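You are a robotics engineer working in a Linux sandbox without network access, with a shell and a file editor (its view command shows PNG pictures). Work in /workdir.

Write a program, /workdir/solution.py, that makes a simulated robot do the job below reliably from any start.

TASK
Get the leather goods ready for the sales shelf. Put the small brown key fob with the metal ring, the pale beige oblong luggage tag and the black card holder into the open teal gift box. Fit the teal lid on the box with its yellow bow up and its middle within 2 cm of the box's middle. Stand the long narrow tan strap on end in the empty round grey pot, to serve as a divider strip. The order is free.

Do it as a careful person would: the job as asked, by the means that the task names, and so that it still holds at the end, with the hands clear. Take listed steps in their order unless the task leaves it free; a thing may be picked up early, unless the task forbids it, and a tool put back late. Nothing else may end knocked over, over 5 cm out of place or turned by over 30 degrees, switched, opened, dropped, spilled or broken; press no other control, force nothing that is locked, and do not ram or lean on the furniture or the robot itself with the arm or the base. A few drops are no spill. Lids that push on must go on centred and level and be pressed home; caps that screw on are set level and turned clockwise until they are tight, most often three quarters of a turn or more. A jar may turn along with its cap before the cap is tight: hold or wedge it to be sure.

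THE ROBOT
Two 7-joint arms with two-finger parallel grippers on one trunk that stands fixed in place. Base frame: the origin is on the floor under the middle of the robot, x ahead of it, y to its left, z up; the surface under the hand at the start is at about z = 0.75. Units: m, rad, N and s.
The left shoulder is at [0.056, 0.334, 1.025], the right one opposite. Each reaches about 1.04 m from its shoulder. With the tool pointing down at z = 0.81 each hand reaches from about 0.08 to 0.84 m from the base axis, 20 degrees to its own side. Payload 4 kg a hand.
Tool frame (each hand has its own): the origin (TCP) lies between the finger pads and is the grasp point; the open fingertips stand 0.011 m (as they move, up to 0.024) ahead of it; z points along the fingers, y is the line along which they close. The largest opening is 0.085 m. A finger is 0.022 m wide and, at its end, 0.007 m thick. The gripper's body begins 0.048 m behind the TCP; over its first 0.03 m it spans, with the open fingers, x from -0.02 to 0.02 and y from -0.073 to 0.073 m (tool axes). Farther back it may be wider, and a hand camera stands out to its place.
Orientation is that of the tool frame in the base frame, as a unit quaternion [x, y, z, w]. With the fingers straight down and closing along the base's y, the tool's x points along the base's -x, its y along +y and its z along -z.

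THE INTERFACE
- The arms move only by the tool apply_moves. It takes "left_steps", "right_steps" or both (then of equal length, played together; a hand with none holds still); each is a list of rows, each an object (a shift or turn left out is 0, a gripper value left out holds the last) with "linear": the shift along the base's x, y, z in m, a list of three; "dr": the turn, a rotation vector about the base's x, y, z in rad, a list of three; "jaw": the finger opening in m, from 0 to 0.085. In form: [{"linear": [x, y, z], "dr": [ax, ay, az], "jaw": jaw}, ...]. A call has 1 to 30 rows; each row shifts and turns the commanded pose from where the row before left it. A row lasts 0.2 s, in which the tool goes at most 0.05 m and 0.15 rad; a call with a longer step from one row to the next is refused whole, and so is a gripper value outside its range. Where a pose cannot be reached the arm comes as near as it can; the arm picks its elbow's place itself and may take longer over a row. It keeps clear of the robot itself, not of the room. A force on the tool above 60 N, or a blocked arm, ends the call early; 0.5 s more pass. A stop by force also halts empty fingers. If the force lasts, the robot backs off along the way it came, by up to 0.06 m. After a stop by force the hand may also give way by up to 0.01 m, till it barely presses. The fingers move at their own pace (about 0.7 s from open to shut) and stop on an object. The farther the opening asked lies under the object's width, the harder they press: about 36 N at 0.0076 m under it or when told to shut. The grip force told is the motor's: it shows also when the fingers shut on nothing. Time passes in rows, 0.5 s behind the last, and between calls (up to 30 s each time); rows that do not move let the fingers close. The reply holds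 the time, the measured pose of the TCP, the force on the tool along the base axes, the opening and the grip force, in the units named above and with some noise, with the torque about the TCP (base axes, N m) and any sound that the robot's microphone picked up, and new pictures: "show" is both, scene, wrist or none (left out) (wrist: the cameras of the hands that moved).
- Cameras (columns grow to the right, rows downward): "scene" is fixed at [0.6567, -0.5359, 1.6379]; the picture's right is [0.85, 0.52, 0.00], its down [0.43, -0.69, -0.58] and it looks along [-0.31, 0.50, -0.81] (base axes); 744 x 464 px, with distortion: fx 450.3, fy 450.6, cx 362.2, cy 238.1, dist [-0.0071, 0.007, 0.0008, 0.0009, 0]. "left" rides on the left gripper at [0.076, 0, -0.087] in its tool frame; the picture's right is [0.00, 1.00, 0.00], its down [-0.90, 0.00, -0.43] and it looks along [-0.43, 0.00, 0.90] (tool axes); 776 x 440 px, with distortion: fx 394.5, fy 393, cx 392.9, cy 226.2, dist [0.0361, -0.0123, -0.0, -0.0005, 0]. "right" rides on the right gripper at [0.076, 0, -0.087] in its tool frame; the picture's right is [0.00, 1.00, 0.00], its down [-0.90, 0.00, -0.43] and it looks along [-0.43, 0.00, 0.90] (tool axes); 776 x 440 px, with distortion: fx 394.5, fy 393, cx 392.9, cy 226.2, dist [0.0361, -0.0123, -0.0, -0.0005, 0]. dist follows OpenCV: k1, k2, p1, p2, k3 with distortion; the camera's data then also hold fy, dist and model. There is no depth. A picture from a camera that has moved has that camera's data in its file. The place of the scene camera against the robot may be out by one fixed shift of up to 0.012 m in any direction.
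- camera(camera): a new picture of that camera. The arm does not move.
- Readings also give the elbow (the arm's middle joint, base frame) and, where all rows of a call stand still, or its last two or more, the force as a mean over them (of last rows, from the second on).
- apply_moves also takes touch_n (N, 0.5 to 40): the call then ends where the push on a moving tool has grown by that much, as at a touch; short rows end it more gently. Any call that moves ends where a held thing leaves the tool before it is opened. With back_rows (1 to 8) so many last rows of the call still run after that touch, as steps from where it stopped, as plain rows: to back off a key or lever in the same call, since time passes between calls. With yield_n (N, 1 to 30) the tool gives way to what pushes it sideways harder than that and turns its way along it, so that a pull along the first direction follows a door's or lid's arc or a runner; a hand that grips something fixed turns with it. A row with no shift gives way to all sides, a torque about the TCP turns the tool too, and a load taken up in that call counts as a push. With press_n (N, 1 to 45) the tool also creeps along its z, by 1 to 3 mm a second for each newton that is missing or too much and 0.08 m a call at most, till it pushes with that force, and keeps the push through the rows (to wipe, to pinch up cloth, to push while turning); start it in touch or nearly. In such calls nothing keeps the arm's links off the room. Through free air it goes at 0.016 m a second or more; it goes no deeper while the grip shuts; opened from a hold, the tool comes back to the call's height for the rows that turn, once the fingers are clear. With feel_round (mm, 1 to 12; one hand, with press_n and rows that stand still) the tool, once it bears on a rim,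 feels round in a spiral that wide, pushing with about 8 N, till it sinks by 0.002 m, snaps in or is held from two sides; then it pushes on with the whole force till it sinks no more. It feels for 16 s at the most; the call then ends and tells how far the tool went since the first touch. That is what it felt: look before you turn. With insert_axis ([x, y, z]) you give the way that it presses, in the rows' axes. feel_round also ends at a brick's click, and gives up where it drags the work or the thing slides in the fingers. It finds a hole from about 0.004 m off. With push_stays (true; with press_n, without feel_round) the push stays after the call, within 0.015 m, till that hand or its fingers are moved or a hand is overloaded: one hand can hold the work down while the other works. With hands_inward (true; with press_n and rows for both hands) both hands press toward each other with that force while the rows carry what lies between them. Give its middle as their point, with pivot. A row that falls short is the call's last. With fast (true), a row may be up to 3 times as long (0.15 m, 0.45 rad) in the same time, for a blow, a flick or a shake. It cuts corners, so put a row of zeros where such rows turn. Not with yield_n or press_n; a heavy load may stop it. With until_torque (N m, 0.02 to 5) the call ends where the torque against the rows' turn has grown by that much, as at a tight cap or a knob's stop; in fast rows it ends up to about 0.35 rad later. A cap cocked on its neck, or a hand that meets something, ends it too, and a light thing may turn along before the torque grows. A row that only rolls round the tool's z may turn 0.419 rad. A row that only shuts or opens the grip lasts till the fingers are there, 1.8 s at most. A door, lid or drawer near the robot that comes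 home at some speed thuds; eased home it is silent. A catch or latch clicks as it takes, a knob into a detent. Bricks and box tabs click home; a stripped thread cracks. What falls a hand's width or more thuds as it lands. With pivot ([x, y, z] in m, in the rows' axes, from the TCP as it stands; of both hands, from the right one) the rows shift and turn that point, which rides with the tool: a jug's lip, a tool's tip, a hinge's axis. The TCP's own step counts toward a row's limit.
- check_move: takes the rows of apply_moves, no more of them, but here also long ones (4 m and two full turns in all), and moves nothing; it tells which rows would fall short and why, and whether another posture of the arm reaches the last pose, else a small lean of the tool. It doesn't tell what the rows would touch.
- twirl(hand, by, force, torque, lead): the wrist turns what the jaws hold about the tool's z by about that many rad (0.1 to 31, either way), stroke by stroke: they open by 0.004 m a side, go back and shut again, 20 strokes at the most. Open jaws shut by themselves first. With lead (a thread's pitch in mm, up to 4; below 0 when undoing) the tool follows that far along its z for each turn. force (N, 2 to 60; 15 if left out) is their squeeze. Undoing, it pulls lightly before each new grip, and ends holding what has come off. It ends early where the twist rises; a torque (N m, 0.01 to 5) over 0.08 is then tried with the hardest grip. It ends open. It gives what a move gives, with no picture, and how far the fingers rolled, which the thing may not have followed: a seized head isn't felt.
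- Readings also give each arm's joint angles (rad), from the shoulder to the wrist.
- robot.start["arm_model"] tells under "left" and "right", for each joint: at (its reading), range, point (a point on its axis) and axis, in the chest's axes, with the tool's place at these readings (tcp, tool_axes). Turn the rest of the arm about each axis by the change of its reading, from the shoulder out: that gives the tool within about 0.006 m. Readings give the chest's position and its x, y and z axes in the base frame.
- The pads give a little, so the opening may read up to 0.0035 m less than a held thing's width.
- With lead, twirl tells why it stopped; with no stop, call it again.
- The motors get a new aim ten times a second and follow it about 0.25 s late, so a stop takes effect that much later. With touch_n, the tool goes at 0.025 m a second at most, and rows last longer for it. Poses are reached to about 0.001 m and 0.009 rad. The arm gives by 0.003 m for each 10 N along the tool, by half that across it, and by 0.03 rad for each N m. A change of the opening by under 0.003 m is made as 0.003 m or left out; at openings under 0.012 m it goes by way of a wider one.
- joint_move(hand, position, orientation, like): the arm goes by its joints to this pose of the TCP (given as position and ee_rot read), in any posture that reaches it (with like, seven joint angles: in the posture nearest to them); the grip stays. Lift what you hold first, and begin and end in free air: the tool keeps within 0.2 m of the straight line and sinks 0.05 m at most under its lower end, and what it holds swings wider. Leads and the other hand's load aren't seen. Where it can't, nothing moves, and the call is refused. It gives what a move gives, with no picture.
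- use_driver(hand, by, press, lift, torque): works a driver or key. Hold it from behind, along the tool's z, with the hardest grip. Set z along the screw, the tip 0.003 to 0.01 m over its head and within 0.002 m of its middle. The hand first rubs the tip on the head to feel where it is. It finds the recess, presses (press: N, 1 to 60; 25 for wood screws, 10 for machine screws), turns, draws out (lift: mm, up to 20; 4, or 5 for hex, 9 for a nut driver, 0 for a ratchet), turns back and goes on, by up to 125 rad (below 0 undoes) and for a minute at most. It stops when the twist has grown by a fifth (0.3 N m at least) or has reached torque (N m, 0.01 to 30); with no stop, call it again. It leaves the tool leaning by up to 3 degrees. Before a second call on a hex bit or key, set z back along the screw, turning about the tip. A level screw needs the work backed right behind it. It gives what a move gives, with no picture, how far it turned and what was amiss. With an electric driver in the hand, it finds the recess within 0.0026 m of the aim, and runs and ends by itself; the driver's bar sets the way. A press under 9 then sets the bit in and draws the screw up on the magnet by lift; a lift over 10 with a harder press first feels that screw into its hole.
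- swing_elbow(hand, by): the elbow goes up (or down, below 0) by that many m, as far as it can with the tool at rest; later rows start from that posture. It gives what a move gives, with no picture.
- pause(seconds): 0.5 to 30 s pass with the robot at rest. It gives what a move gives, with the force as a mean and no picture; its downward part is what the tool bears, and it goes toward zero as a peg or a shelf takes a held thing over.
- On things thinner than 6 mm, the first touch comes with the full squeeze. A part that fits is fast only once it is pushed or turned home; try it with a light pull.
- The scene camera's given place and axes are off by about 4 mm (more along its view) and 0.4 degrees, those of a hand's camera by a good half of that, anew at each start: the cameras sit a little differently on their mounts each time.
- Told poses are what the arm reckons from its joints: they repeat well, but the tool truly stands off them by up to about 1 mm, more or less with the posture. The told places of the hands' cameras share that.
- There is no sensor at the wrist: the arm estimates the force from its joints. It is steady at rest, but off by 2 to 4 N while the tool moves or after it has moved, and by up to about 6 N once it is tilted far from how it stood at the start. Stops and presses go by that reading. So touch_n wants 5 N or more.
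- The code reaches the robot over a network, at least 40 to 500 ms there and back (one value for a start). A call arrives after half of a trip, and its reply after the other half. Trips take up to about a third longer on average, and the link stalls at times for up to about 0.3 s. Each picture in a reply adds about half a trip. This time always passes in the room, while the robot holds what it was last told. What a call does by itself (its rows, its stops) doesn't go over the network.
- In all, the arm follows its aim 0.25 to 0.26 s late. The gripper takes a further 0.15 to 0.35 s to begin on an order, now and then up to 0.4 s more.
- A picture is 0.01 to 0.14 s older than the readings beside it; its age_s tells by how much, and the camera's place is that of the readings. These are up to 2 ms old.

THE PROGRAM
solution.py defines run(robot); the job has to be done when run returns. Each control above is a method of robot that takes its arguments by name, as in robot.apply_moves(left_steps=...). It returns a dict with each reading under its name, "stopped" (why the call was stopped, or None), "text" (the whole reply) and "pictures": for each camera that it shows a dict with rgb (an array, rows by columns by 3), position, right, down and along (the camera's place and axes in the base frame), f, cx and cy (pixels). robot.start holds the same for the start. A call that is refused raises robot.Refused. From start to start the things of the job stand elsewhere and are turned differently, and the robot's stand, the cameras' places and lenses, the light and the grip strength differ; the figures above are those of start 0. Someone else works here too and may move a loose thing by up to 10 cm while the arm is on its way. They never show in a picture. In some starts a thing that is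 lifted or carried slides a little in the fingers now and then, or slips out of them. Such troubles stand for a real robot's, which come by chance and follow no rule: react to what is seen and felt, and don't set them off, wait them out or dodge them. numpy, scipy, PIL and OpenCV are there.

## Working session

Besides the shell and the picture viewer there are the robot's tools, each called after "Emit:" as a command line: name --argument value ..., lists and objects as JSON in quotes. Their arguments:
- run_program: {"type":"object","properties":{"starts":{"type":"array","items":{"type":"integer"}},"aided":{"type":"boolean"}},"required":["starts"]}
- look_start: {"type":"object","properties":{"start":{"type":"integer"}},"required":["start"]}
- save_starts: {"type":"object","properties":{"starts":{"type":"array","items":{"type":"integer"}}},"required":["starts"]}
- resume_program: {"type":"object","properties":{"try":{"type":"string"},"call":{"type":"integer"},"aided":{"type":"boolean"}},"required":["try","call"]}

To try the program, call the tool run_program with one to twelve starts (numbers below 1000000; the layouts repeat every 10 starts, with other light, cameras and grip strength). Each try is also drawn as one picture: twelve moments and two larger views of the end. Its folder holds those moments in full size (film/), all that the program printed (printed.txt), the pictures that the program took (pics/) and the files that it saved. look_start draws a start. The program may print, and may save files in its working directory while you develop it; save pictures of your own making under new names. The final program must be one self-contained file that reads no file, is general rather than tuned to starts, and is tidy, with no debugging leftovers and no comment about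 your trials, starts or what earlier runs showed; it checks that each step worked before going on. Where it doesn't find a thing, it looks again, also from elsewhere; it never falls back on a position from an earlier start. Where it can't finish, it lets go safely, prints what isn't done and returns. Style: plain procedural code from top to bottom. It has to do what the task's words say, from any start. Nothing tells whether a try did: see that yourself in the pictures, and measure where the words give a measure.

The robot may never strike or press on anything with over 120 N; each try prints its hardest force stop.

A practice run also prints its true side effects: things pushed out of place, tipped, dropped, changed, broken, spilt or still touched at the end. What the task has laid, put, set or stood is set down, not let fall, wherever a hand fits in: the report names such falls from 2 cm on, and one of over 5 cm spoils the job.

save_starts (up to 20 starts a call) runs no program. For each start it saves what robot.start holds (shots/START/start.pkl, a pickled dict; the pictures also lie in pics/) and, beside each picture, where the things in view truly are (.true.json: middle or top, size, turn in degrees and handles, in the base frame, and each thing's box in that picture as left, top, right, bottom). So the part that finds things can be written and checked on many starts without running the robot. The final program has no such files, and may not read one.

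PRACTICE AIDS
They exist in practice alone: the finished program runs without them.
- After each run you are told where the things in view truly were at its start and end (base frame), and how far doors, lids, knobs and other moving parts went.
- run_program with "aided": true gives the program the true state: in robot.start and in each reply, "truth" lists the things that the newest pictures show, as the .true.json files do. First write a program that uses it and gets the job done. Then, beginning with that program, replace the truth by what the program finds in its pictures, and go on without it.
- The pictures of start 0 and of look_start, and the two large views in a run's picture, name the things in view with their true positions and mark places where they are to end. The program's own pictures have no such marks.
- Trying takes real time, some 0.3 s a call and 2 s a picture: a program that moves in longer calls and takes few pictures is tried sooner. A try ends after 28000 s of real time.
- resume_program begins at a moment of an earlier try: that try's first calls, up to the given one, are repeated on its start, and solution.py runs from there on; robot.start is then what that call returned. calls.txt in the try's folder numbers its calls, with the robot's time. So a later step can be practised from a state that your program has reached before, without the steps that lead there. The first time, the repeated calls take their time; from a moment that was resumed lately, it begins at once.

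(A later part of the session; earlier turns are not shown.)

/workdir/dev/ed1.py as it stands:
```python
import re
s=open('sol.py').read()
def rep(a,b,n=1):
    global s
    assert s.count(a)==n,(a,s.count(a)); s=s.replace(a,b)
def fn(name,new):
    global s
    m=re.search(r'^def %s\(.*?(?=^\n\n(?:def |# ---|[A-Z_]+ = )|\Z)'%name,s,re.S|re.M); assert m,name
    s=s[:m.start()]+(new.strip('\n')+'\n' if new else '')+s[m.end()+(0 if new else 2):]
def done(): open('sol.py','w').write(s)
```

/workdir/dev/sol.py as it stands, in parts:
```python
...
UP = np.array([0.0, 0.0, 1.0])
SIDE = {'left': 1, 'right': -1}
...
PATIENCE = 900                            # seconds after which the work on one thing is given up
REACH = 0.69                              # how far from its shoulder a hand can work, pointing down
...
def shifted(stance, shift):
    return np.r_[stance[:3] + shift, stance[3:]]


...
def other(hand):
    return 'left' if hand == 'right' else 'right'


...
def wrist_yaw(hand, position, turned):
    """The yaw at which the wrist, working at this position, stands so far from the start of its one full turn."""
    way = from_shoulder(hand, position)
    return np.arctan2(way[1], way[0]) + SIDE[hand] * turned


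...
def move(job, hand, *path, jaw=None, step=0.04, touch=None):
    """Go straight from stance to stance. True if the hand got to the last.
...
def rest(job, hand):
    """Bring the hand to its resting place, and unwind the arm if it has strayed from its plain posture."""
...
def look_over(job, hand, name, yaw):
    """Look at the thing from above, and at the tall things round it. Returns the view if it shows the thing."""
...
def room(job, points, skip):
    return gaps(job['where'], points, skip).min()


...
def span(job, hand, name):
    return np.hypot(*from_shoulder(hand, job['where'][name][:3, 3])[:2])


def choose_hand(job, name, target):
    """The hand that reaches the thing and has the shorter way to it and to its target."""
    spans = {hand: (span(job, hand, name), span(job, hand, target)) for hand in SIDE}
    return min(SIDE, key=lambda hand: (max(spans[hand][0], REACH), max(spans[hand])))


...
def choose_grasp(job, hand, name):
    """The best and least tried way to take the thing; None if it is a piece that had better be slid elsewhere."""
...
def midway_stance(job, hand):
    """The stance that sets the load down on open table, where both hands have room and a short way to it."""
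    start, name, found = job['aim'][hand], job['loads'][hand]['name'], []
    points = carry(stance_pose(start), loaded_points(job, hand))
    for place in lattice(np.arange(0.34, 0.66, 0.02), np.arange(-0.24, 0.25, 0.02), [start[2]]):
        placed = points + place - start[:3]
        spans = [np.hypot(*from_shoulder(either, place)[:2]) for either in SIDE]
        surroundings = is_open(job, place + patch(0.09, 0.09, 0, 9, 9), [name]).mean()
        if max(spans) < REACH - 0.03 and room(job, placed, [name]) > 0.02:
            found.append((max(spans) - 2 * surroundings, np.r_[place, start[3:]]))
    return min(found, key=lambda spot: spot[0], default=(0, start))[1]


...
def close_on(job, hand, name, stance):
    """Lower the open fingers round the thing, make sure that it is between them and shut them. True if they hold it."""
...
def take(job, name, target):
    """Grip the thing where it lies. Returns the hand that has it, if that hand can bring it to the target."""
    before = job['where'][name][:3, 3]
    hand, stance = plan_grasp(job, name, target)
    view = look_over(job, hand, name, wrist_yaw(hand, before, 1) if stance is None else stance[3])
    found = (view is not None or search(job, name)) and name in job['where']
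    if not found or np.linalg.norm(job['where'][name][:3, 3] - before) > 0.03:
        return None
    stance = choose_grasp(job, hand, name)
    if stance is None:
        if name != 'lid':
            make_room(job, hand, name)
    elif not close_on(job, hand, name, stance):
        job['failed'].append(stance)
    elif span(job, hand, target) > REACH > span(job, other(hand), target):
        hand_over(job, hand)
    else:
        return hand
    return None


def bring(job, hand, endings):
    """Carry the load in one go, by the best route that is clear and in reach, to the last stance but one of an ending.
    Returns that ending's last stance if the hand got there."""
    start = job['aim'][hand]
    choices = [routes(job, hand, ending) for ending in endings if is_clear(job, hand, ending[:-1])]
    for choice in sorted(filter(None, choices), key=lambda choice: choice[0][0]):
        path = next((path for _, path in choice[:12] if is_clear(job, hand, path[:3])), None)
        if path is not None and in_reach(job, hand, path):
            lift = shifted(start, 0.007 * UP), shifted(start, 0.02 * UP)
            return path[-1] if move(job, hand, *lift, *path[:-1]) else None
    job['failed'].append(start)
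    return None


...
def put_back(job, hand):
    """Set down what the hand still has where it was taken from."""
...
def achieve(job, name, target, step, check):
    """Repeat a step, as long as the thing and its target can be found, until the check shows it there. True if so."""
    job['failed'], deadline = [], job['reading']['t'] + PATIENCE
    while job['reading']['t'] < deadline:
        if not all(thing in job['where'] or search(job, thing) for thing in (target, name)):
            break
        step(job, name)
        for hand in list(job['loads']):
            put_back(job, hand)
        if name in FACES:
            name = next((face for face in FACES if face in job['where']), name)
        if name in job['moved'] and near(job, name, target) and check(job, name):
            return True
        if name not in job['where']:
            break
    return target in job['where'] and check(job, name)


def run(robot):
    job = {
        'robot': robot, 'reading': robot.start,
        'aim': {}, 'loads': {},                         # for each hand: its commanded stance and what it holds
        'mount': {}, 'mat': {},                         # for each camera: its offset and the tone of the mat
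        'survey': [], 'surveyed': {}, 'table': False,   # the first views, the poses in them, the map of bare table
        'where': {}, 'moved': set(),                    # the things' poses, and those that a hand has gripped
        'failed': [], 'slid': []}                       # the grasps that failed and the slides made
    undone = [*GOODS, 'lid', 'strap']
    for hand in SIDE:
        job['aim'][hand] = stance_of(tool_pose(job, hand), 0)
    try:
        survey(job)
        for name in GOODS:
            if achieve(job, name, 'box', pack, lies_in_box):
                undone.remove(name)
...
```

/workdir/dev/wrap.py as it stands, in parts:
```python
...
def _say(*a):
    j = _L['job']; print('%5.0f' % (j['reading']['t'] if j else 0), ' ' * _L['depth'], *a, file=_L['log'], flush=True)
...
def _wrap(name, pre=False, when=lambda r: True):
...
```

```bash
cd /workdir/dev && cat > e_v10b.py <<'EOF'
exec(open('ed1.py').read())
fn('choose_hand', '''
def way_to(job, hand, target):
    """The hand's span to the target, counted longer for each time that it has found no route."""
    return span(job, hand, target) + 0.1 * job['stuck'].count(hand)


def choose_hand(job, name, target):
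    """The hand that reaches the thing and has the shorter way to it and to its target."""
    spans = {hand: (span(job, hand, name), way_to(job, hand, target)) for hand in SIDE}
    return min(SIDE, key=lambda hand: (max(spans[hand][0], REACH), max(spans[hand])))
''')
rep("    elif span(job, hand, target) > REACH > span(job, other(hand), target):", "    elif way_to(job, hand, target) > max(REACH, way_to(job, other(hand), target)):")
rep("""    job['failed'].append(start)
""", """    job['failed'].append(start)
    job['stuck'].append(hand)
""")
rep("    job['failed'], deadline = [], job['reading']['t'] + PATIENCE", "    job['failed'], job['stuck'], deadline = [], [], job['reading']['t'] + PATIENCE")
rep("""        'failed': [], 'slid': []}                       # the grasps that failed and the slides made""",
    """        'failed': [], 'stuck': [], 'slid': []}          # failed grasps, hands that found no route, slides made""")
rep("""        if max(spans) < REACH - 0.03 and room(job, placed, [name]) > 0.02:""",
    """        if max(spans) < REACH - 0.03 and np.linalg.norm(place - start[:3]) > 0.05 and room(job, placed, [name]) > 0.02:""")
done()
EOF
python e_v10b.py && awk 'length>120' sol.py; cat wrap.py; cat strap_only.py; cat inject.py; cat build.sh buildi.sh
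```

```text
# ================= development logging (not part of the final program)
import pickle as _pk, traceback as _tb
np.set_printoptions(precision=4, suppress=True, linewidth=200)
_L = {'log': open('log.txt', 'w'), 'shots': [], 'T': {}, 'depth': 0, 'job': None, 'n': 0}
_TN = {'key fob': 'leather key fob', 'luggage tag': 'leather luggage tag', 'strap': 'leather strap', 'card holder': 'plain card holder', 'lid': 'box lid', 'box': 'gift box', 'pot': 'brush pot'}
def _say(*a):
    j = _L['job']; print('%5.0f' % (j['reading']['t'] if j else 0), ' ' * _L['depth'], *a, file=_L['log'], flush=True)
def _f(v):
    if isinstance(v, np.ndarray) and v.shape == (4, 4):
        e = Rotation.from_matrix(v[:3, :3]).as_euler('ZYX', degrees=True); return 'P(%.4f %.4f %.4f|%.1f %.1f %.1f)' % (*v[:3, 3], *e)
    if isinstance(v, np.ndarray): return '[' + ' '.join('%.4g' % x for x in np.round(v.ravel()[:8], 4)) + ']'
    if isinstance(v, dict) or callable(v): return ''
    if isinstance(v, (tuple, list)): return '(' + ' '.join(_f(x) for x in v[:4]) + ')'
    if isinstance(v, (float, np.floating)): return '%.4g' % v
    return str(v)
def _why():
    r = _L['job']['reading']; s = r['stopped']
    if s and 'force on the tool changed' in s: return 'touch'
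    return 'STOP ' + s[:160] if s else 'SHORT ' + ' '.join(' '.join(l for l in r['text'].split('\n') if not l.startswith(('t:', 'left_', 'right_', 'chest'))).split())[:260] + str(r['left_joint angles']) + str(r['right_joint angles'])
def _wrap(name, pre=False, when=lambda r: True):
    f = globals()[name]
    def g(*a, **k):
        if a and isinstance(a[0], dict) and 'robot' in a[0]: _L['job'] = a[0]
        if pre: _say('>', name, *[_f(x) for x in a if name != 'bring']); _L['depth'] += 1
        try: r = f(*a, **k)
        finally: _L['depth'] -= pre
        if when(r): _say('<' if pre else '=', name, *([] if pre else [_f(x) for x in (a[:2] + a[-1:] if name == 'move' else a[2:] if name == 'find_stray' else a)]), '->', _f(r), *([_why(), _f(_L['job']['aim'][a[1]])] if name == 'move' else []))
        return r
    globals()[name] = g
_snapshot = snapshot
def snapshot(job, hand):
    aim = job['aim'][hand]; settle(job, hand); r = job['robot'].camera(camera=hand); pic = r['pictures'][hand]
    T = {n: t for n, m in _TN.items() for t in r.get('truth') or [] if t['name'] == m and 'centre' in t}
    p = dict(pic); p['png'] = cv2.imencode('.png', p.pop('rgb'))[1]
    _L['shots'].append({'pic': p, 'hand': hand, 'tool': tool_pose(job, hand), 'w': opening(job, hand), 'T': T, 'where': dict(job['where']), 'load': dict(job['loads'].get(hand, {}))})
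    ch = {n: t for n, t in T.items() if n not in _L['T'] or np.abs(np.subtract(t['centre'], _L['T'][n]['centre'])).max() > .0015 or abs(t['yaw'] - _L['T'][n]['yaw']) > 1.5 or t['tilt'] != _L['T'][n]['tilt']}
    _L['T'].update(ch)
    _say('shot', len(_L['shots']) - 1, hand, _f(job['aim'][hand]), 'off', _f(np.round((job['aim'][hand] - aim)[:3] * 1000, 1)), 'w', opening(job, hand), 'J', _f(np.round(job['reading'][hand + '_joint angles'], 1)), *['TRUE %s %s y%d t%d' % (n, t['centre'], t['yaw'], t['tilt']) for n, t in ch.items()])
    return pic, tool_pose(job, hand), opening(job, hand)
_fit = fit_thing
def fit_thing(view, name, pose, *a, **k):
    r = _fit(view, name, pose, *a, **k)
    if not _L.get('quiet'): _say('fit', name, _f(r))
    return r
_sightings = sightings
def sightings(*a, **k):
    _L['quiet'] = True; r = _sightings(*a, **k); _L['quiet'] = False
    if r and len(_L['shots']) > 10 and a[1] not in ('box', 'pot'): _say('sight', a[1], *[_f(x) for x in r[:2]])
    return r
for _n in ('search', 'make_room', 'put_back', 'pack', 'close_box', 'stand_strap', 'bring', 'hand_over', 'set_in_pot'): _wrap(_n, True)
for _n in ('lower', 'in_fingers', 'choose_grasp', 'lid_is_on', 'strap_stands', 'lies_in_box', 'take', 'close_on', 'achieve'): _wrap(_n)
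_wrap('move', when=lambda r: not r and _why() != 'touch'); _wrap('find_stray'); _wrap('in_reach', when=lambda r: not r); _wrap('holds', when=lambda r: not r)
_mv = move
def move(job, hand, *path, **k):
    if len(path) > 2: _say('path', hand, len(steps_along([job['aim'][hand], *path])), 'rows', *[_f(np.round(p[:5], 2)) for p in path[2:6]], '..', _f(np.round(path[-1][:5], 2)))
    r = _mv(job, hand, *path, **k)
    if len(path) > 2: _say('off', _f(np.round((tool_pose(job, hand)[:3, 3] - path[-1][:3]) * 1000, 1)))
    return r
_run = run
def run(robot):
    try: _run(robot)
    except Exception: _say(_tb.format_exc()); raise
    finally:
        j = _L['job']; _pk.dump({'shots': _L['shots'], 'mount': j['mount'], 'mat': j['mat'], 'where': j['where']}, open('shots.pkl', 'wb'))


# ---- strap-only test with a swing put into the assumed grip
_close_on2 = close_on
def close_on(job, hand, name, stance):
    r = _close_on2(job, hand, name, stance)
    if r:
        d = 0.16 - 0.03 * _L["n"]; _L["n"] += 1
        T = pose_of([0, 0, 0.02]) @ pose_of([0, 0, 0], turn([0, -d, 0])) @ pose_of([0, 0, -0.02])
        job['loads'][hand]['true_held'] = job['loads'][hand]['held']
        job['loads'][hand]['held'] = T @ job['loads'][hand]['held']; _say('SWING', d)
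    return r
_wrap('lean_strap', True)
_achieve2 = achieve
def achieve(job, name, *a):
    if name != 'strap': return True
    r = _achieve2(job, name, *a); return r


# ================= fault injection (development only)
_rng = np.random.default_rng(); _left = {n: 3 for n in GOODS}; _left.update({'strap': 2, 'lid': 0, 'upturned card holder': 1})
_mv2 = move
def move(job, hand, *path, **k):
    load = job['loads'].get(hand)
    if len(path) > 2 and load and _left[load['name']] > 0 and (load['name'] != 'luggage tag' or len(path) > 6):
        name = load['name']; _left[name] -= 1; kind = 'wall'
        path = list(path)
        if name == 'strap':
            st = steps_along([job['aim'][hand], *path]); i = len(st) - _rng.integers(2, 11); kind = 'pivot'
        elif name == 'lid':
            st = steps_along([job['aim'][hand], *path]); i = len(st) - _rng.integers(2, 7); kind = 'lid'
        else:
            lid = job['where']['lid'][:3, 3]
            if _rng.random() < P_LID and np.hypot(*from_shoulder(hand, lid)[:2]) < 0.66:
                kind = 'onlid'; spot = np.r_[(lid + heading(_rng.uniform(0, 6.3)) * _rng.uniform(0.02, 0.1))[:2], path[2][2:]]
                st = steps_along([job['aim'][hand], *path[:3], spot]); st = np.vstack([st, st[-1:], st[-1:], st[-1:]]); i = len(st) - 3
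            else:
                box = job['where']['box'][:3, 3]; d = _rng.uniform(0.075, 0.135); out = path[-3] - path[-2]; out /= np.linalg.norm(out)
                a = steps_along([job['aim'][hand], *path[:-3], path[-2] + out * (d + 0.04)]); i = len(a)
                st = np.vstack([a, [path[-2] + out * (d - 0.04 * j) for j in range(3)]]); kind += ' %.3f' % d
        st = st[:i + 3]; rows = rows_along(st); rows[i - 1]['jaw'] = min(0.085, GRIPS[name]['width'] + 0.025)
        for part in (rows[:-8], rows[-8:]):
            for j in range(0, len(part), 30):
                job['reading'] = job['robot'].apply_moves(**{hand + '_steps': part[j:j + 30]})
                if job['reading']['stopped']: break
            if job['reading']['stopped']: break
        arrived(job, hand, st[-1]); settle(job, hand); _say('INJECT', name, kind, _f(st[i]), job['reading']['stopped'])
        return False
    return _mv2(job, hand, *path, **k)
#!/bin/sh
cd /workdir && cat dev/sol.py dev/wrap.py > solution.py && python -c "import ast;ast.parse(open('solution.py').read())"
#!/bin/sh
cd /workdir && cat dev/sol.py dev/wrap.py dev/inject.py > solution.py && echo "$1" >> solution.py && python -c "import ast;ast.parse(open('solution.py').read())"
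```

```bash
cd /workdir && sh dev/build.sh
```

```text
(no output)
```

Emit:
run_program --starts '[515]' --aided true

```text
start 515: the program ran to its end; ended at 380 s after 220 calls; force stops 0; side effects: none; picture: runs/039_start515/film.png
truly, at the start (base frame, m): leather key fob middle [0.528, 0.438, 0.753], turned -65.0 degrees; gift box top [0.54, 0.1, 0.754], turned 90.0 degrees; leather luggage tag middle [0.452, -0.377, 0.751], turned -155.0 degrees; plain card holder middle [0.431, 0.335, 0.753], turned -86.0 degrees; box lid middle [0.433, -0.219, 0.776], turned -154.0 degrees; gift box middle [0.54, 0.1, 0.798], turned 90.0 degrees; leather strap middle [0.408, 0.155, 0.751], turned 19.0 degrees; rivet press lever middle [0.778, 0.334, 1.039], turned to -0.0 degrees (shut 0.0, open 55.0); brush pot middle [0.537, -0.367, 0.792], turned -84.0 degrees; rivet press ram middle [0.74, 0.3, 0.895], slid to -0.0 (shut 0.0, open 0.026); brown whisker middle [0.638, 0.204, 0.756], turned -62.0 degrees; brown whisker middle [0.644, 0.155, 0.756], turned 74.0 degrees; brown nose middle [0.651, 0.181, 0.755], turned 96.0 degrees; brown cat holder middle [0.644, 0.18, 0.753], turned 96.0 degrees; crooked brown whisker middle [0.659, 0.209, 0.756], turned 144.0 degrees; brown whisker middle [0.663, 0.157, 0.756], turned -62.0 degrees
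truly, at the end (base frame, m): leather key fob middle [0.533, 0.11, 0.766], turned -44.0 degrees; gift box top [0.541, 0.102, 0.754], turned 90.0 degrees; leather luggage tag middle [0.54, 0.102, 0.761], turned -134.0 degrees; plain card holder middle [0.545, 0.106, 0.757], turned -44.0 degrees; box lid middle [0.541, 0.103, 0.847], turned -180.0 degrees; gift box middle [0.541, 0.102, 0.798], turned 90.0 degrees; leather strap middle [0.541, -0.35, 0.817], turned -7.0 degrees; brush pot middle [0.537, -0.367, 0.792], turned -84.0 degrees; rivet press lever middle [0.778, 0.334, 1.039], turned to -0.0 degrees (shut 0.0, open 55.0); rivet press ram middle [0.74, 0.3, 0.895], slid to -0.0 (shut 0.0, open 0.026); nylon mallet middle [0.693, 0.413, 0.77], turned -1.0 degrees
truly, parts that move: rivet press lever turns from 0 (shut) to 55 (open) degrees: -0 at the start, -0 to -0 on the way, -0 at the end; rivet press ram slides from 0 (shut) to 26 (open) mm: -0 at the start, -0 to -0 on the way, -0 at the end; hot stamp ram slides from 0 (shut) to 26 (open) mm: -0 at the start, -0 to -0 on the way, -0 at the end
The goods are in the closed box and the strap stands in the pot.
```

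```bash
cd /workdir && grep -n "close_box" runs/039_start515/log.txt | head; awk '$1>195' runs/039_start515/log.txt | grep -v " fit " | cut -c1-230 | tail -60
```

```text
125:  274  > close_box  lid
143:  316  < close_box -> None
  238   = choose_grasp  left key fob -> [0.5199 0.4368 0.7731 2.017 0 -0]
  248   = lower  left [0.5199 0.4368 0.7731 2.017 0 -0] 0.006 -> 0.0005752
  249   shot 24 left [0.5198 0.4371 0.7737 2.017 0 -0] off [-0.1 0.3 0] w 0.0356 J [-0 0.8 0.3 1.8 -0.4 0.7 1.7]
  252   = close_on  left key fob [0.5199 0.4368 0.7731 2.017 0 -0] -> True
  252   = take  key fob box -> left
  252   > bring
  252    path left 24 rows [0.52 0.44 0.89 2.02 0] [0.53 0.27 0.89 2.8 0] [0.54 0.2 0.89 3.14 0] [0.54 0.1 0.89 3.14 0] .. [0.54 0.1 0.89 2.36 0]
  257    off [0 0.2 -0.3]
  257   < bring -> [0.5405 0.1003 0.7778 2.356 0 0]
  258   shot 25 left [0.5406 0.1005 0.8905 2.356 0 0] off [0.1 0.2 -0.3] w 0.0223 J [0.7 0.7 0.4 1.4 -0.3 1.1 0.6] TRUE key fob [0.532, 0.109, 0.869] y-44 t0
  258   = in_fingers  key fob P(-0.0009 0.0000 0.0247|0.1 -0.2 179.9) -> P(-0.0009 -0.0006 0.0247|-1.5 -0.2 179.9)
  268   = lower  left [0.5411 0.1001 0.7878 2.361 0 0] 0.014 -> 4.281e-05
  272  < pack -> None
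  274  shot 26 left [0.5411 0.0995 0.9899 2.361 0 0] off [-0 -0.6 -0.1] w 0.0848 J [0.7 0.6 0.5 1.3 -0.3 1.3 0.5] TRUE key fob [0.533, 0.109, 0.766] y-44 t3
  274  = lies_in_box  key fob -> True
  274  = achieve  key fob box   -> True
  274  > close_box  lid
  277   = choose_grasp  right lid -> [0.4334 -0.2192 0.8016 -2.554 0 -0]
  282   shot 27 right [0.4327 -0.2203 0.9905 -2.554 0 0] off [-0.7 -1.1 0.5] w 0.0851 J [0.2 0.2 -0.1 1.8 0 1.1 0.3]
  282   sight lid (0.9722 P(0.4332 -0.2193 0.7500|26.3 -0.0 -0.0))
  282   = choose_grasp  right lid -> [0.4332 -0.2193 0.8016 -2.553 0 -0]
  292   = lower  right [0.4332 -0.2193 0.8016 -2.553 0 -0] 0.006 -> -0.0003416
  293   shot 28 right [0.4338 -0.2191 0.8014 -2.553 0 -0] off [0.6 0.2 0.1] w 0.04 J [0.2 0.6 -0.1 2 0.1 0.5 0.2]
  296   = close_on  right lid [0.4332 -0.2193 0.8016 -2.553 0 -0] -> True
  296   = take  lid box -> right
  296   > bring
  296    path right 17 rows [0.43 -0.22 0.99 -2.55 0] [0.47 0.01 0.99 -2.87 0] [0.53 0.1 0.99 -3 0] .. [0.53 0.1 0.99 -3 0]
  300    off [-0.9 1.1 -0.2]
  300   < bring -> [0.5425 0.1005 0.8746 -3.003 0.0019 -0.0006]
  300   shot 29 right [0.5301 0.0996 0.9904 -3.003 0.0019 -0.0006] off [-0.5 0.7 -0.2] w 0.018 J [0.7 0.9 -0.1 0.7 0.1 1.6 -0.6] TRUE lid [0.53, 0.1, 0.963] y-179 t0
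  300   = in_fingers  lid P(-0.0014 0.0000 0.0536|7.8 -0.1 -180.0) -> P(-0.0007 0.0004 0.0521|7.6 -0.8 -180.0)
  316  < close_box -> None
  318  shot 30 right [0.5402 0.1027 0.9885 -3.011 0 0] off [-0.6 1 -1.5] w 0.0851 J [0.7 0.9 -0.1 0.6 0.1 1.6 -0.6] TRUE lid [0.541, 0.103, 0.847] y-180 t0 TRUE box [0.541, 0.102, 0.798] y90 t0
  318  sight lid (1 P(0.5406 0.1022 0.8212|-0.0 -1.2 0.1)) (1 P(0.5406 0.1022 0.8212|180.0 1.2 -0.1))
  318  = lid_is_on  lid -> True
  318  = achieve  lid box   -> True
  318  > stand_strap  strap
  323   shot 31 right [0.5381 -0.3681 0.9902 -1.28 0 0] off [0.7 0.2 0.2] w 0.0851 J [-0.4 0.5 -0.4 1.4 0.2 1.2 1.8]
  325   = in_reach  right ([0.3931 0.1971 0.93 -1.227 -0.26 0] [0.3931 0.1971 0.7742 -1.227 -0.26 0]) -> False
  325   = choose_grasp  right strap -> [0.3943 0.1938 0.7731 -1.227 -0.1 0]
  330   shot 32 right [0.4082 0.1535 0.99 -1.227 0 0] off [-0.3 -0.6 0] w 0.0851 J [0.7 0.8 -0.6 0.9 0.4 1.5 0.7]
  330   sight strap (1 P(0.4083 0.1549 0.7500|109.4 -0.0 -0.0)) (0.6273 P(0.4017 0.1735 0.7500|109.4 -0.0 -0.0))
  330   = in_reach  right ([0.3931 0.198 0.93 -1.232 -0.26 -0] [0.3931 0.198 0.7742 -1.232 -0.26 -0]) -> False
  330   = choose_grasp  right strap -> [0.3943 0.1947 0.7731 -1.232 -0.1 -0]
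  342   = lower  right [0.3943 0.1947 0.7731 -1.232 -0.1 -0] 0.006 -> -0.0003694
  343   shot 33 right [0.3952 0.1949 0.7727 -1.232 -0.1 -0] off [0.9 0.2 0] w 0.0445 J [0.7 1.2 -0.8 1 0.8 1.3 0.5]
  345   = close_on  right strap [0.3943 0.1947 0.7731 -1.232 -0.1 -0] -> True
  345   = take  strap pot -> right
  345   > bring
  345    path right 29 rows [0.4 0.19 0.81 -1.23 -0.1] [0.37 0.15 0.81 -1.28 -0.1] [0.43 -0.25 0.81 -1.68 -0.1] [0.43 -0.26 0.87 -1.68 0.24] .. [0.54 -0.36 0.96 -1.68 1.27]
  357    off [-0.2 -0.3 0.3]
  357   < bring -> [0.5372 -0.3649 0.8647 -1.679 1.273 0]
  357   > set_in_pot  right [0.5372 -0.3649 0.8647 -1.679 1.273 0]
  363    = lower  right [0.5372 -0.3649 0.8647 -1.679 1.273 0] 0 -> -0.0003257
  364    shot 34 right [0.5368 -0.3653 0.8646 -1.679 1.273 0] off [-0.4 -0.4 -0.1] w 0.0295 J [-1.2 1.6 -1.4 1.4 0.3 1.2 1.6] TRUE strap [0.539, -0.351, 0.818] y-6 t79
  368   < set_in_pot -> None
  368  < stand_strap -> None
  372  shot 35 right [0.5808 -0.3441 0.9895 -2.679 0 0] off [-0.9 1.4 -0.5] w 0.0851 J [-0.4 0.7 -0.8 1.3 0.4 1.4 0.2] TRUE strap [0.541, -0.35, 0.817] y-7 t77
  372  = strap_stands  strap -> True
  372  = achieve  strap pot   -> True
```

```bash
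cd /workdir && cat > dev/strap_far.py <<'EOF'


# ---- strap-only test: the left hand first lays the strap further left, unknown to the program
_achieve2 = achieve
def achieve(job, name, *a):
    if name != 'strap': return True
    old = job['where']['strap']
    for h in SIDE: rest(job, h)
    look_over(job, 'left', 'strap', wrist_yaw('left', old[:3, 3], 1))
    stance = choose_grasp(job, 'left', 'strap')
    if stance is not None and close_on(job, 'left', 'strap', stance):
        shift = np.array([-0.005, 0.05, 0]) if old[1, 3] > 0.1 else np.array([-0.01, 0.1, 0]) * 1.3
        end = shifted(job['aim']['left'], shift)
        move(job, 'left', shifted(job['aim']['left'], 0.02 * UP), shifted(end, 0.02 * UP), step=0.02)
        job['loads']['left']['from'] = end
        put_back(job, 'left')
        if old[1, 3] > 0.1: job['where']['strap'] = old
        job['moved'].discard('strap')
    _say('SETUP DONE')
    return _achieve2(job, name, *a)
_wrap('plan_grasp')
EOF
cat dev/sol.py dev/wrap.py dev/strap_far.py > solution.py
```

```text
(no output)
```

Emit:
run_program --starts '[165,175]' --aided true

```text
start 165: the program ran to its end; ended at 203 s after 111 calls; force stops 0; side effects: none; picture: runs/040_start165/film.png
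truly, at the start (base frame, m): leather key fob middle [0.528, 0.438, 0.753], turned -65.0 degrees; gift box top [0.54, 0.1, 0.754], turned 90.0 degrees; leather luggage tag middle [0.452, -0.377, 0.751], turned -155.0 degrees; plain card holder middle [0.431, 0.335, 0.753], turned -86.0 degrees; box lid middle [0.433, -0.219, 0.776], turned -154.0 degrees; gift box middle [0.54, 0.1, 0.798], turned 90.0 degrees; leather strap middle [0.408, 0.155, 0.751], turned 20.0 degrees; brush pot middle [0.537, -0.367, 0.792], turned -84.0 degrees; rivet press lever middle [0.778, 0.334, 1.039], turned to -0.0 degrees (shut 0.0, open 55.0); rivet press ram middle [0.74, 0.3, 0.895], slid to -0.0 (shut 0.0, open 0.026); brown whisker middle [0.638, 0.205, 0.756], turned -62.0 degrees; brown whisker middle [0.644, 0.155, 0.756], turned 74.0 degrees; brown nose middle [0.651, 0.181, 0.755], turned 96.0 degrees; brown cat holder middle [0.643, 0.18, 0.753], turned 96.0 degrees; crooked brown whisker middle [0.659, 0.209, 0.756], turned 144.0 degrees
truly, at the end (base frame, m): leather key fob middle [0.528, 0.438, 0.753], turned -65.0 degrees; gift box top [0.54, 0.1, 0.754], turned 90.0 degrees; leather luggage tag middle [0.452, -0.377, 0.751], turned -155.0 degrees; plain card holder middle [0.431, 0.335, 0.753], turned -86.0 degrees; box lid middle [0.433, -0.219, 0.776], turned -154.0 degrees; gift box middle [0.54, 0.1, 0.798], turned 90.0 degrees; leather strap middle [0.549, -0.354, 0.817], turned -41.0 degrees; brush pot middle [0.537, -0.367, 0.792], turned -84.0 degrees; rivet press lever middle [0.778, 0.334, 1.039], turned to -0.0 degrees (shut 0.0, open 55.0); rivet press ram middle [0.74, 0.3, 0.895], slid to -0.0 (shut 0.0, open 0.026); nylon mallet middle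 [0.693, 0.414, 0.77], turned -1.0 degrees; hot stamp lever middle [0.769, 0.576, 1.05], turned to -0.0 degrees (shut 0.0, open 55.0)
truly, parts that move: rivet press lever turns from 0 (shut) to 55 (open) degrees: -0 at the start, -0 to -0 on the way, -0 at the end; rivet press ram slides from 0 (shut) to 26 (open) mm: -0 at the start, -0 to -0 on the way, -0 at the end; hot stamp lever turns from 0 (shut) to 55 (open) degrees: -0 at the start, -0 to -0 on the way, -0 at the end
The goods are in the closed box and the strap stands in the pot.

start 175: the program ran to its end; ended at 208 s after 113 calls; force stops 0; side effects: none; picture: runs/040_start175/film.png
truly, at the start (base frame, m): leather key fob middle [0.528, 0.438, 0.753], turned -65.0 degrees; gift box top [0.54, 0.1, 0.754], turned 90.0 degrees; leather luggage tag middle [0.452, -0.377, 0.751], turned -155.0 degrees; plain card holder middle [0.431, 0.335, 0.753], turned -86.0 degrees; box lid middle [0.433, -0.219, 0.776], turned -154.0 degrees; gift box middle [0.54, 0.1, 0.798], turned 90.0 degrees; leather strap middle [0.408, 0.155, 0.751], turned 20.0 degrees; brush pot top [0.537, -0.367, 0.754], turned -84.0 degrees; rivet press lever middle [0.778, 0.334, 1.039], turned to -0.0 degrees (shut 0.0, open 55.0); rivet press ram middle [0.74, 0.3, 0.895], slid to -0.0 (shut 0.0, open 0.026); brown whisker middle [0.638, 0.205, 0.756], turned -62.0 degrees; crooked brown whisker middle [0.659, 0.209, 0.756], turned 144.0 degrees; brown nose middle [0.651, 0.181, 0.755], turned 96.0 degrees; brown cat holder middle [0.643, 0.18, 0.753], turned 96.0 degrees; brown whisker middle [0.644, 0.155, 0.756], turned 74.0 degrees; brown whisker middle [0.663, 0.157, 0.756], turned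 -62.0 degrees
truly, at the end (base frame, m): leather key fob middle [0.528, 0.438, 0.753], turned -65.0 degrees; gift box top [0.54, 0.1, 0.754], turned 90.0 degrees; leather luggage tag middle [0.452, -0.377, 0.751], turned -155.0 degrees; plain card holder middle [0.431, 0.335, 0.753], turned -86.0 degrees; box lid middle [0.433, -0.219, 0.776], turned -154.0 degrees; gift box middle [0.54, 0.1, 0.798], turned 90.0 degrees; leather strap middle [0.55, -0.352, 0.818], turned 139.0 degrees; brush pot top [0.537, -0.367, 0.754], turned -84.0 degrees; brush pot middle [0.537, -0.367, 0.792], turned -84.0 degrees; rivet press lever middle [0.778, 0.334, 1.039], turned to -0.0 degrees (shut 0.0, open 55.0); rivet press ram middle [0.74, 0.3, 0.895], slid to -0.0 (shut 0.0, open 0.026); nylon mallet middle [0.693, 0.414, 0.77], turned -1.0 degrees
truly, parts that move: rivet press lever turns from 0 (shut) to 55 (open) degrees: -0 at the start, -0 to -0 on the way, -0 at the end; rivet press ram slides from 0 (shut) to 26 (open) mm: -0 at the start, -0 to -0 on the way, -0 at the end
The goods are in the closed box and the strap stands in the pot.
```

```bash
cd /workdir && for s in 165 175; do sed -n '/SETUP DONE/,$p' runs/040_start$s/log.txt | grep -v " fit \| sight \| off " | cut -c1-190; echo; done
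```

```text
   77  SETUP DONE
   77  > stand_strap  strap
   88   = in_reach  right ([0.3914 0.1976 0.93 -1.227 -0.26 0] [0.3914 0.1976 0.7742 -1.227 -0.26 0]) -> False
   88   = in_reach  right ([0.3926 0.1944 0.93 -1.227 -0.1 0] [0.3926 0.1944 0.7731 -1.227 -0.1 0]) -> False
   88   = choose_grasp  right strap -> None
   88   = choose_grasp  left strap -> [0.3914 0.1976 0.7742 5.056 -0.26 0]
   88   = plan_grasp  strap pot -> (left [0.3914 0.1976 0.7742 5.056 -0.26 0])
   96   = take  strap pot -> None
   96  < stand_strap -> None
   96  > stand_strap  strap
  108   = in_reach  right ([0.3839 0.2473 0.93 -1.219 -0.26 0] [0.3839 0.2473 0.7742 -1.219 -0.26 0]) -> False
  108   = in_reach  right ([0.3851 0.244 0.93 -1.219 -0.1 0] [0.3851 0.244 0.7731 -1.219 -0.1 0]) -> False
  108   = choose_grasp  right strap -> None
  108   = choose_grasp  left strap -> [0.3839 0.2473 0.7742 5.064 -0.26 0]
  108   = plan_grasp  strap pot -> (left [0.3839 0.2473 0.7742 5.064 -0.26 0])
  115   = choose_grasp  left strap -> [0.3841 0.2471 0.7742 5.066 -0.26 0]
  126   = lower  left [0.3841 0.2471 0.7742 5.066 -0.26 0] 0.006 -> -0.0004673
  130   = close_on  left strap [0.3841 0.2471 0.7742 5.066 -0.26 0] -> True
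  130   > hand_over  left
  130    > bring
  130     path left 15 rows [0.38 0.25 0.89 5.07 -0.26] [0.35 0.22 0.89 5.07 -0.26] [0.38 -0.02 0.89 5.07 -0.26] .. [0.38 -0.02 0.89 5.07 -0.26]
  134    < bring -> [0.38 -0.02 0.7748 5.066 -0.26 0]
  134   < hand_over -> None
  134   = take  strap pot -> None
  134  < stand_strap -> None
  134  > put_back  left
  142   = lower  left [0.38 -0.02 0.7748 5.066 -0.26 0] 0.004 -> 0.0006868
  146  < put_back -> None
  146  > stand_strap  strap
  157   = choose_grasp  right strap -> [0.3803 -0.0202 0.7742 -1.215 -0.26 0]
  157   = plan_grasp  strap pot -> (right [0.3803 -0.0202 0.7742 -1.215 -0.26 0])
  160   = choose_grasp  right strap -> [0.3805 -0.0206 0.7742 -1.21 -0.26 0]
  171   = lower  right [0.3805 -0.0206 0.7742 -1.21 -0.26 0] 0.006 -> -6.725e-05
  174   = close_on  right strap [0.3805 -0.0206 0.7742 -1.21 -0.26 0] -> True
  174   = take  strap pot -> right
  174   > bring
  174    path right 30 rows [0.38 -0.02 0.91 -1.21 -0.26] [0.59 -0.04 0.91 -1.74 -0.26] [0.65 -0.24 0.91 -2.28 -0.26] [0.64 -0.25 0.95 -2.28 0.08] .. [0.54 -0.37 0.96 -2.28 1.11]
  185   < bring -> [0.5384 -0.3652 0.8676 -2.276 1.107 0]
  185   > set_in_pot  right [0.5384 -0.3652 0.8676 -2.276 1.107 0]
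  191    = lower  right [0.5384 -0.3652 0.8676 -2.276 1.107 0] 0 -> 0.0002859
  196   < set_in_pot -> None
  196  < stand_strap -> None
  200  = strap_stands  strap -> True
  200  = achieve  strap pot   -> True

   76  SETUP DONE
   76  > stand_strap  strap
   88   = in_reach  right ([0.394 0.1976 0.93 -1.231 -0.26 -0] [0.394 0.1976 0.7742 -1.231 -0.26 -0]) -> False
   88   = choose_grasp  right strap -> [0.3952 0.1943 0.7731 -1.231 -0.1 -0]
   88   = plan_grasp  strap pot -> (right [0.3952 0.1943 0.7731 -1.231 -0.1 -0])
   92   = take  strap pot -> None
   92  < stand_strap -> None
   92  > stand_strap  strap
  100   = in_reach  right ([0.3871 0.2481 0.93 -1.232 -0.26 0] [0.3871 0.2481 0.7742 -1.232 -0.26 0]) -> False
  100   = in_reach  right ([0.3883 0.2448 0.93 -1.232 -0.1 0] [0.3883 0.2448 0.7731 -1.232 -0.1 0]) -> False
  100   = choose_grasp  right strap -> None
  100   = choose_grasp  left strap -> [0.3871 0.2481 0.7742 5.051 -0.26 0]
  100   = plan_grasp  strap pot -> (left [0.3871 0.2481 0.7742 5.051 -0.26 0])
  108   = choose_grasp  left strap -> [0.3876 0.2469 0.7742 5.051 -0.26 0]
  119   = lower  left [0.3876 0.2469 0.7742 5.051 -0.26 0] 0.006 -> 0.0001328
  120   = close_on  left strap [0.3876 0.2469 0.7742 5.051 -0.26 0] -> False
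  120   = take  strap pot -> None
  120  < stand_strap -> None
  120  > stand_strap  strap
  134   = in_reach  right ([0.3876 0.2469 0.93 -1.232 -0.26 0] [0.3876 0.2469 0.7742 -1.232 -0.26 0]) -> False
  134   = in_reach  right ([0.3887 0.2436 0.93 -1.232 -0.1 0] [0.3887 0.2436 0.7731 -1.232 -0.1 0]) -> False
  134   = choose_grasp  right strap -> None
  134   = choose_grasp  left strap -> [0.3887 0.2436 0.7731 5.051 -0.1 0]
  134   = plan_grasp  strap pot -> (left [0.3887 0.2436 0.7731 5.051 -0.1 0])
  142   = take  strap pot -> None
  142  < stand_strap -> None
  142  > stand_strap  strap
  154   = choose_grasp  right strap -> [0.3644 0.1665 0.7742 -4.358 -0.26 0]
  154   = plan_grasp  strap pot -> (right [0.3644 0.1665 0.7742 -4.358 -0.26 0])
  160   = choose_grasp  right strap -> [0.3628 0.1677 0.7742 -4.357 -0.26 0]
  171   = lower  right [0.3628 0.1677 0.7742 -4.357 -0.26 0] 0.006 -> 0.0001327
  175   = close_on  right strap [0.3628 0.1677 0.7742 -4.357 -0.26 0] -> True
  175   = take  strap pot -> right
  175   > bring
  175    path right 34 rows [0.36 0.17 0.91 -4.36 -0.26] [0.65 -0.18 0.91 -2.49 -0.26] [0.65 -0.24 0.91 -2.28 -0.26] [0.64 -0.25 0.95 -2.28 0.08] .. [0.54 -0.37 0.97 -2.28 1.11]
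  189   < bring -> [0.539 -0.3654 0.8712 -2.278 1.111 0]
  189   > set_in_pot  right [0.539 -0.3654 0.8712 -2.278 1.111 0]
  195    = lower  right [0.539 -0.3654 0.8712 -2.278 1.111 0] 0 -> -0.0007894
  201   < set_in_pot -> None
  201  < stand_strap -> None
  205  = strap_stands  strap -> True
  205  = achieve  strap pot   -> True
```

```bash
cd /workdir && cp dev/sol.py dev/sol_v10.py && cp dev/sol.py solution.py && python -m pyflakes solution.py 2>&1 | head
```

```text
python3.13: No module named pyflakes
```

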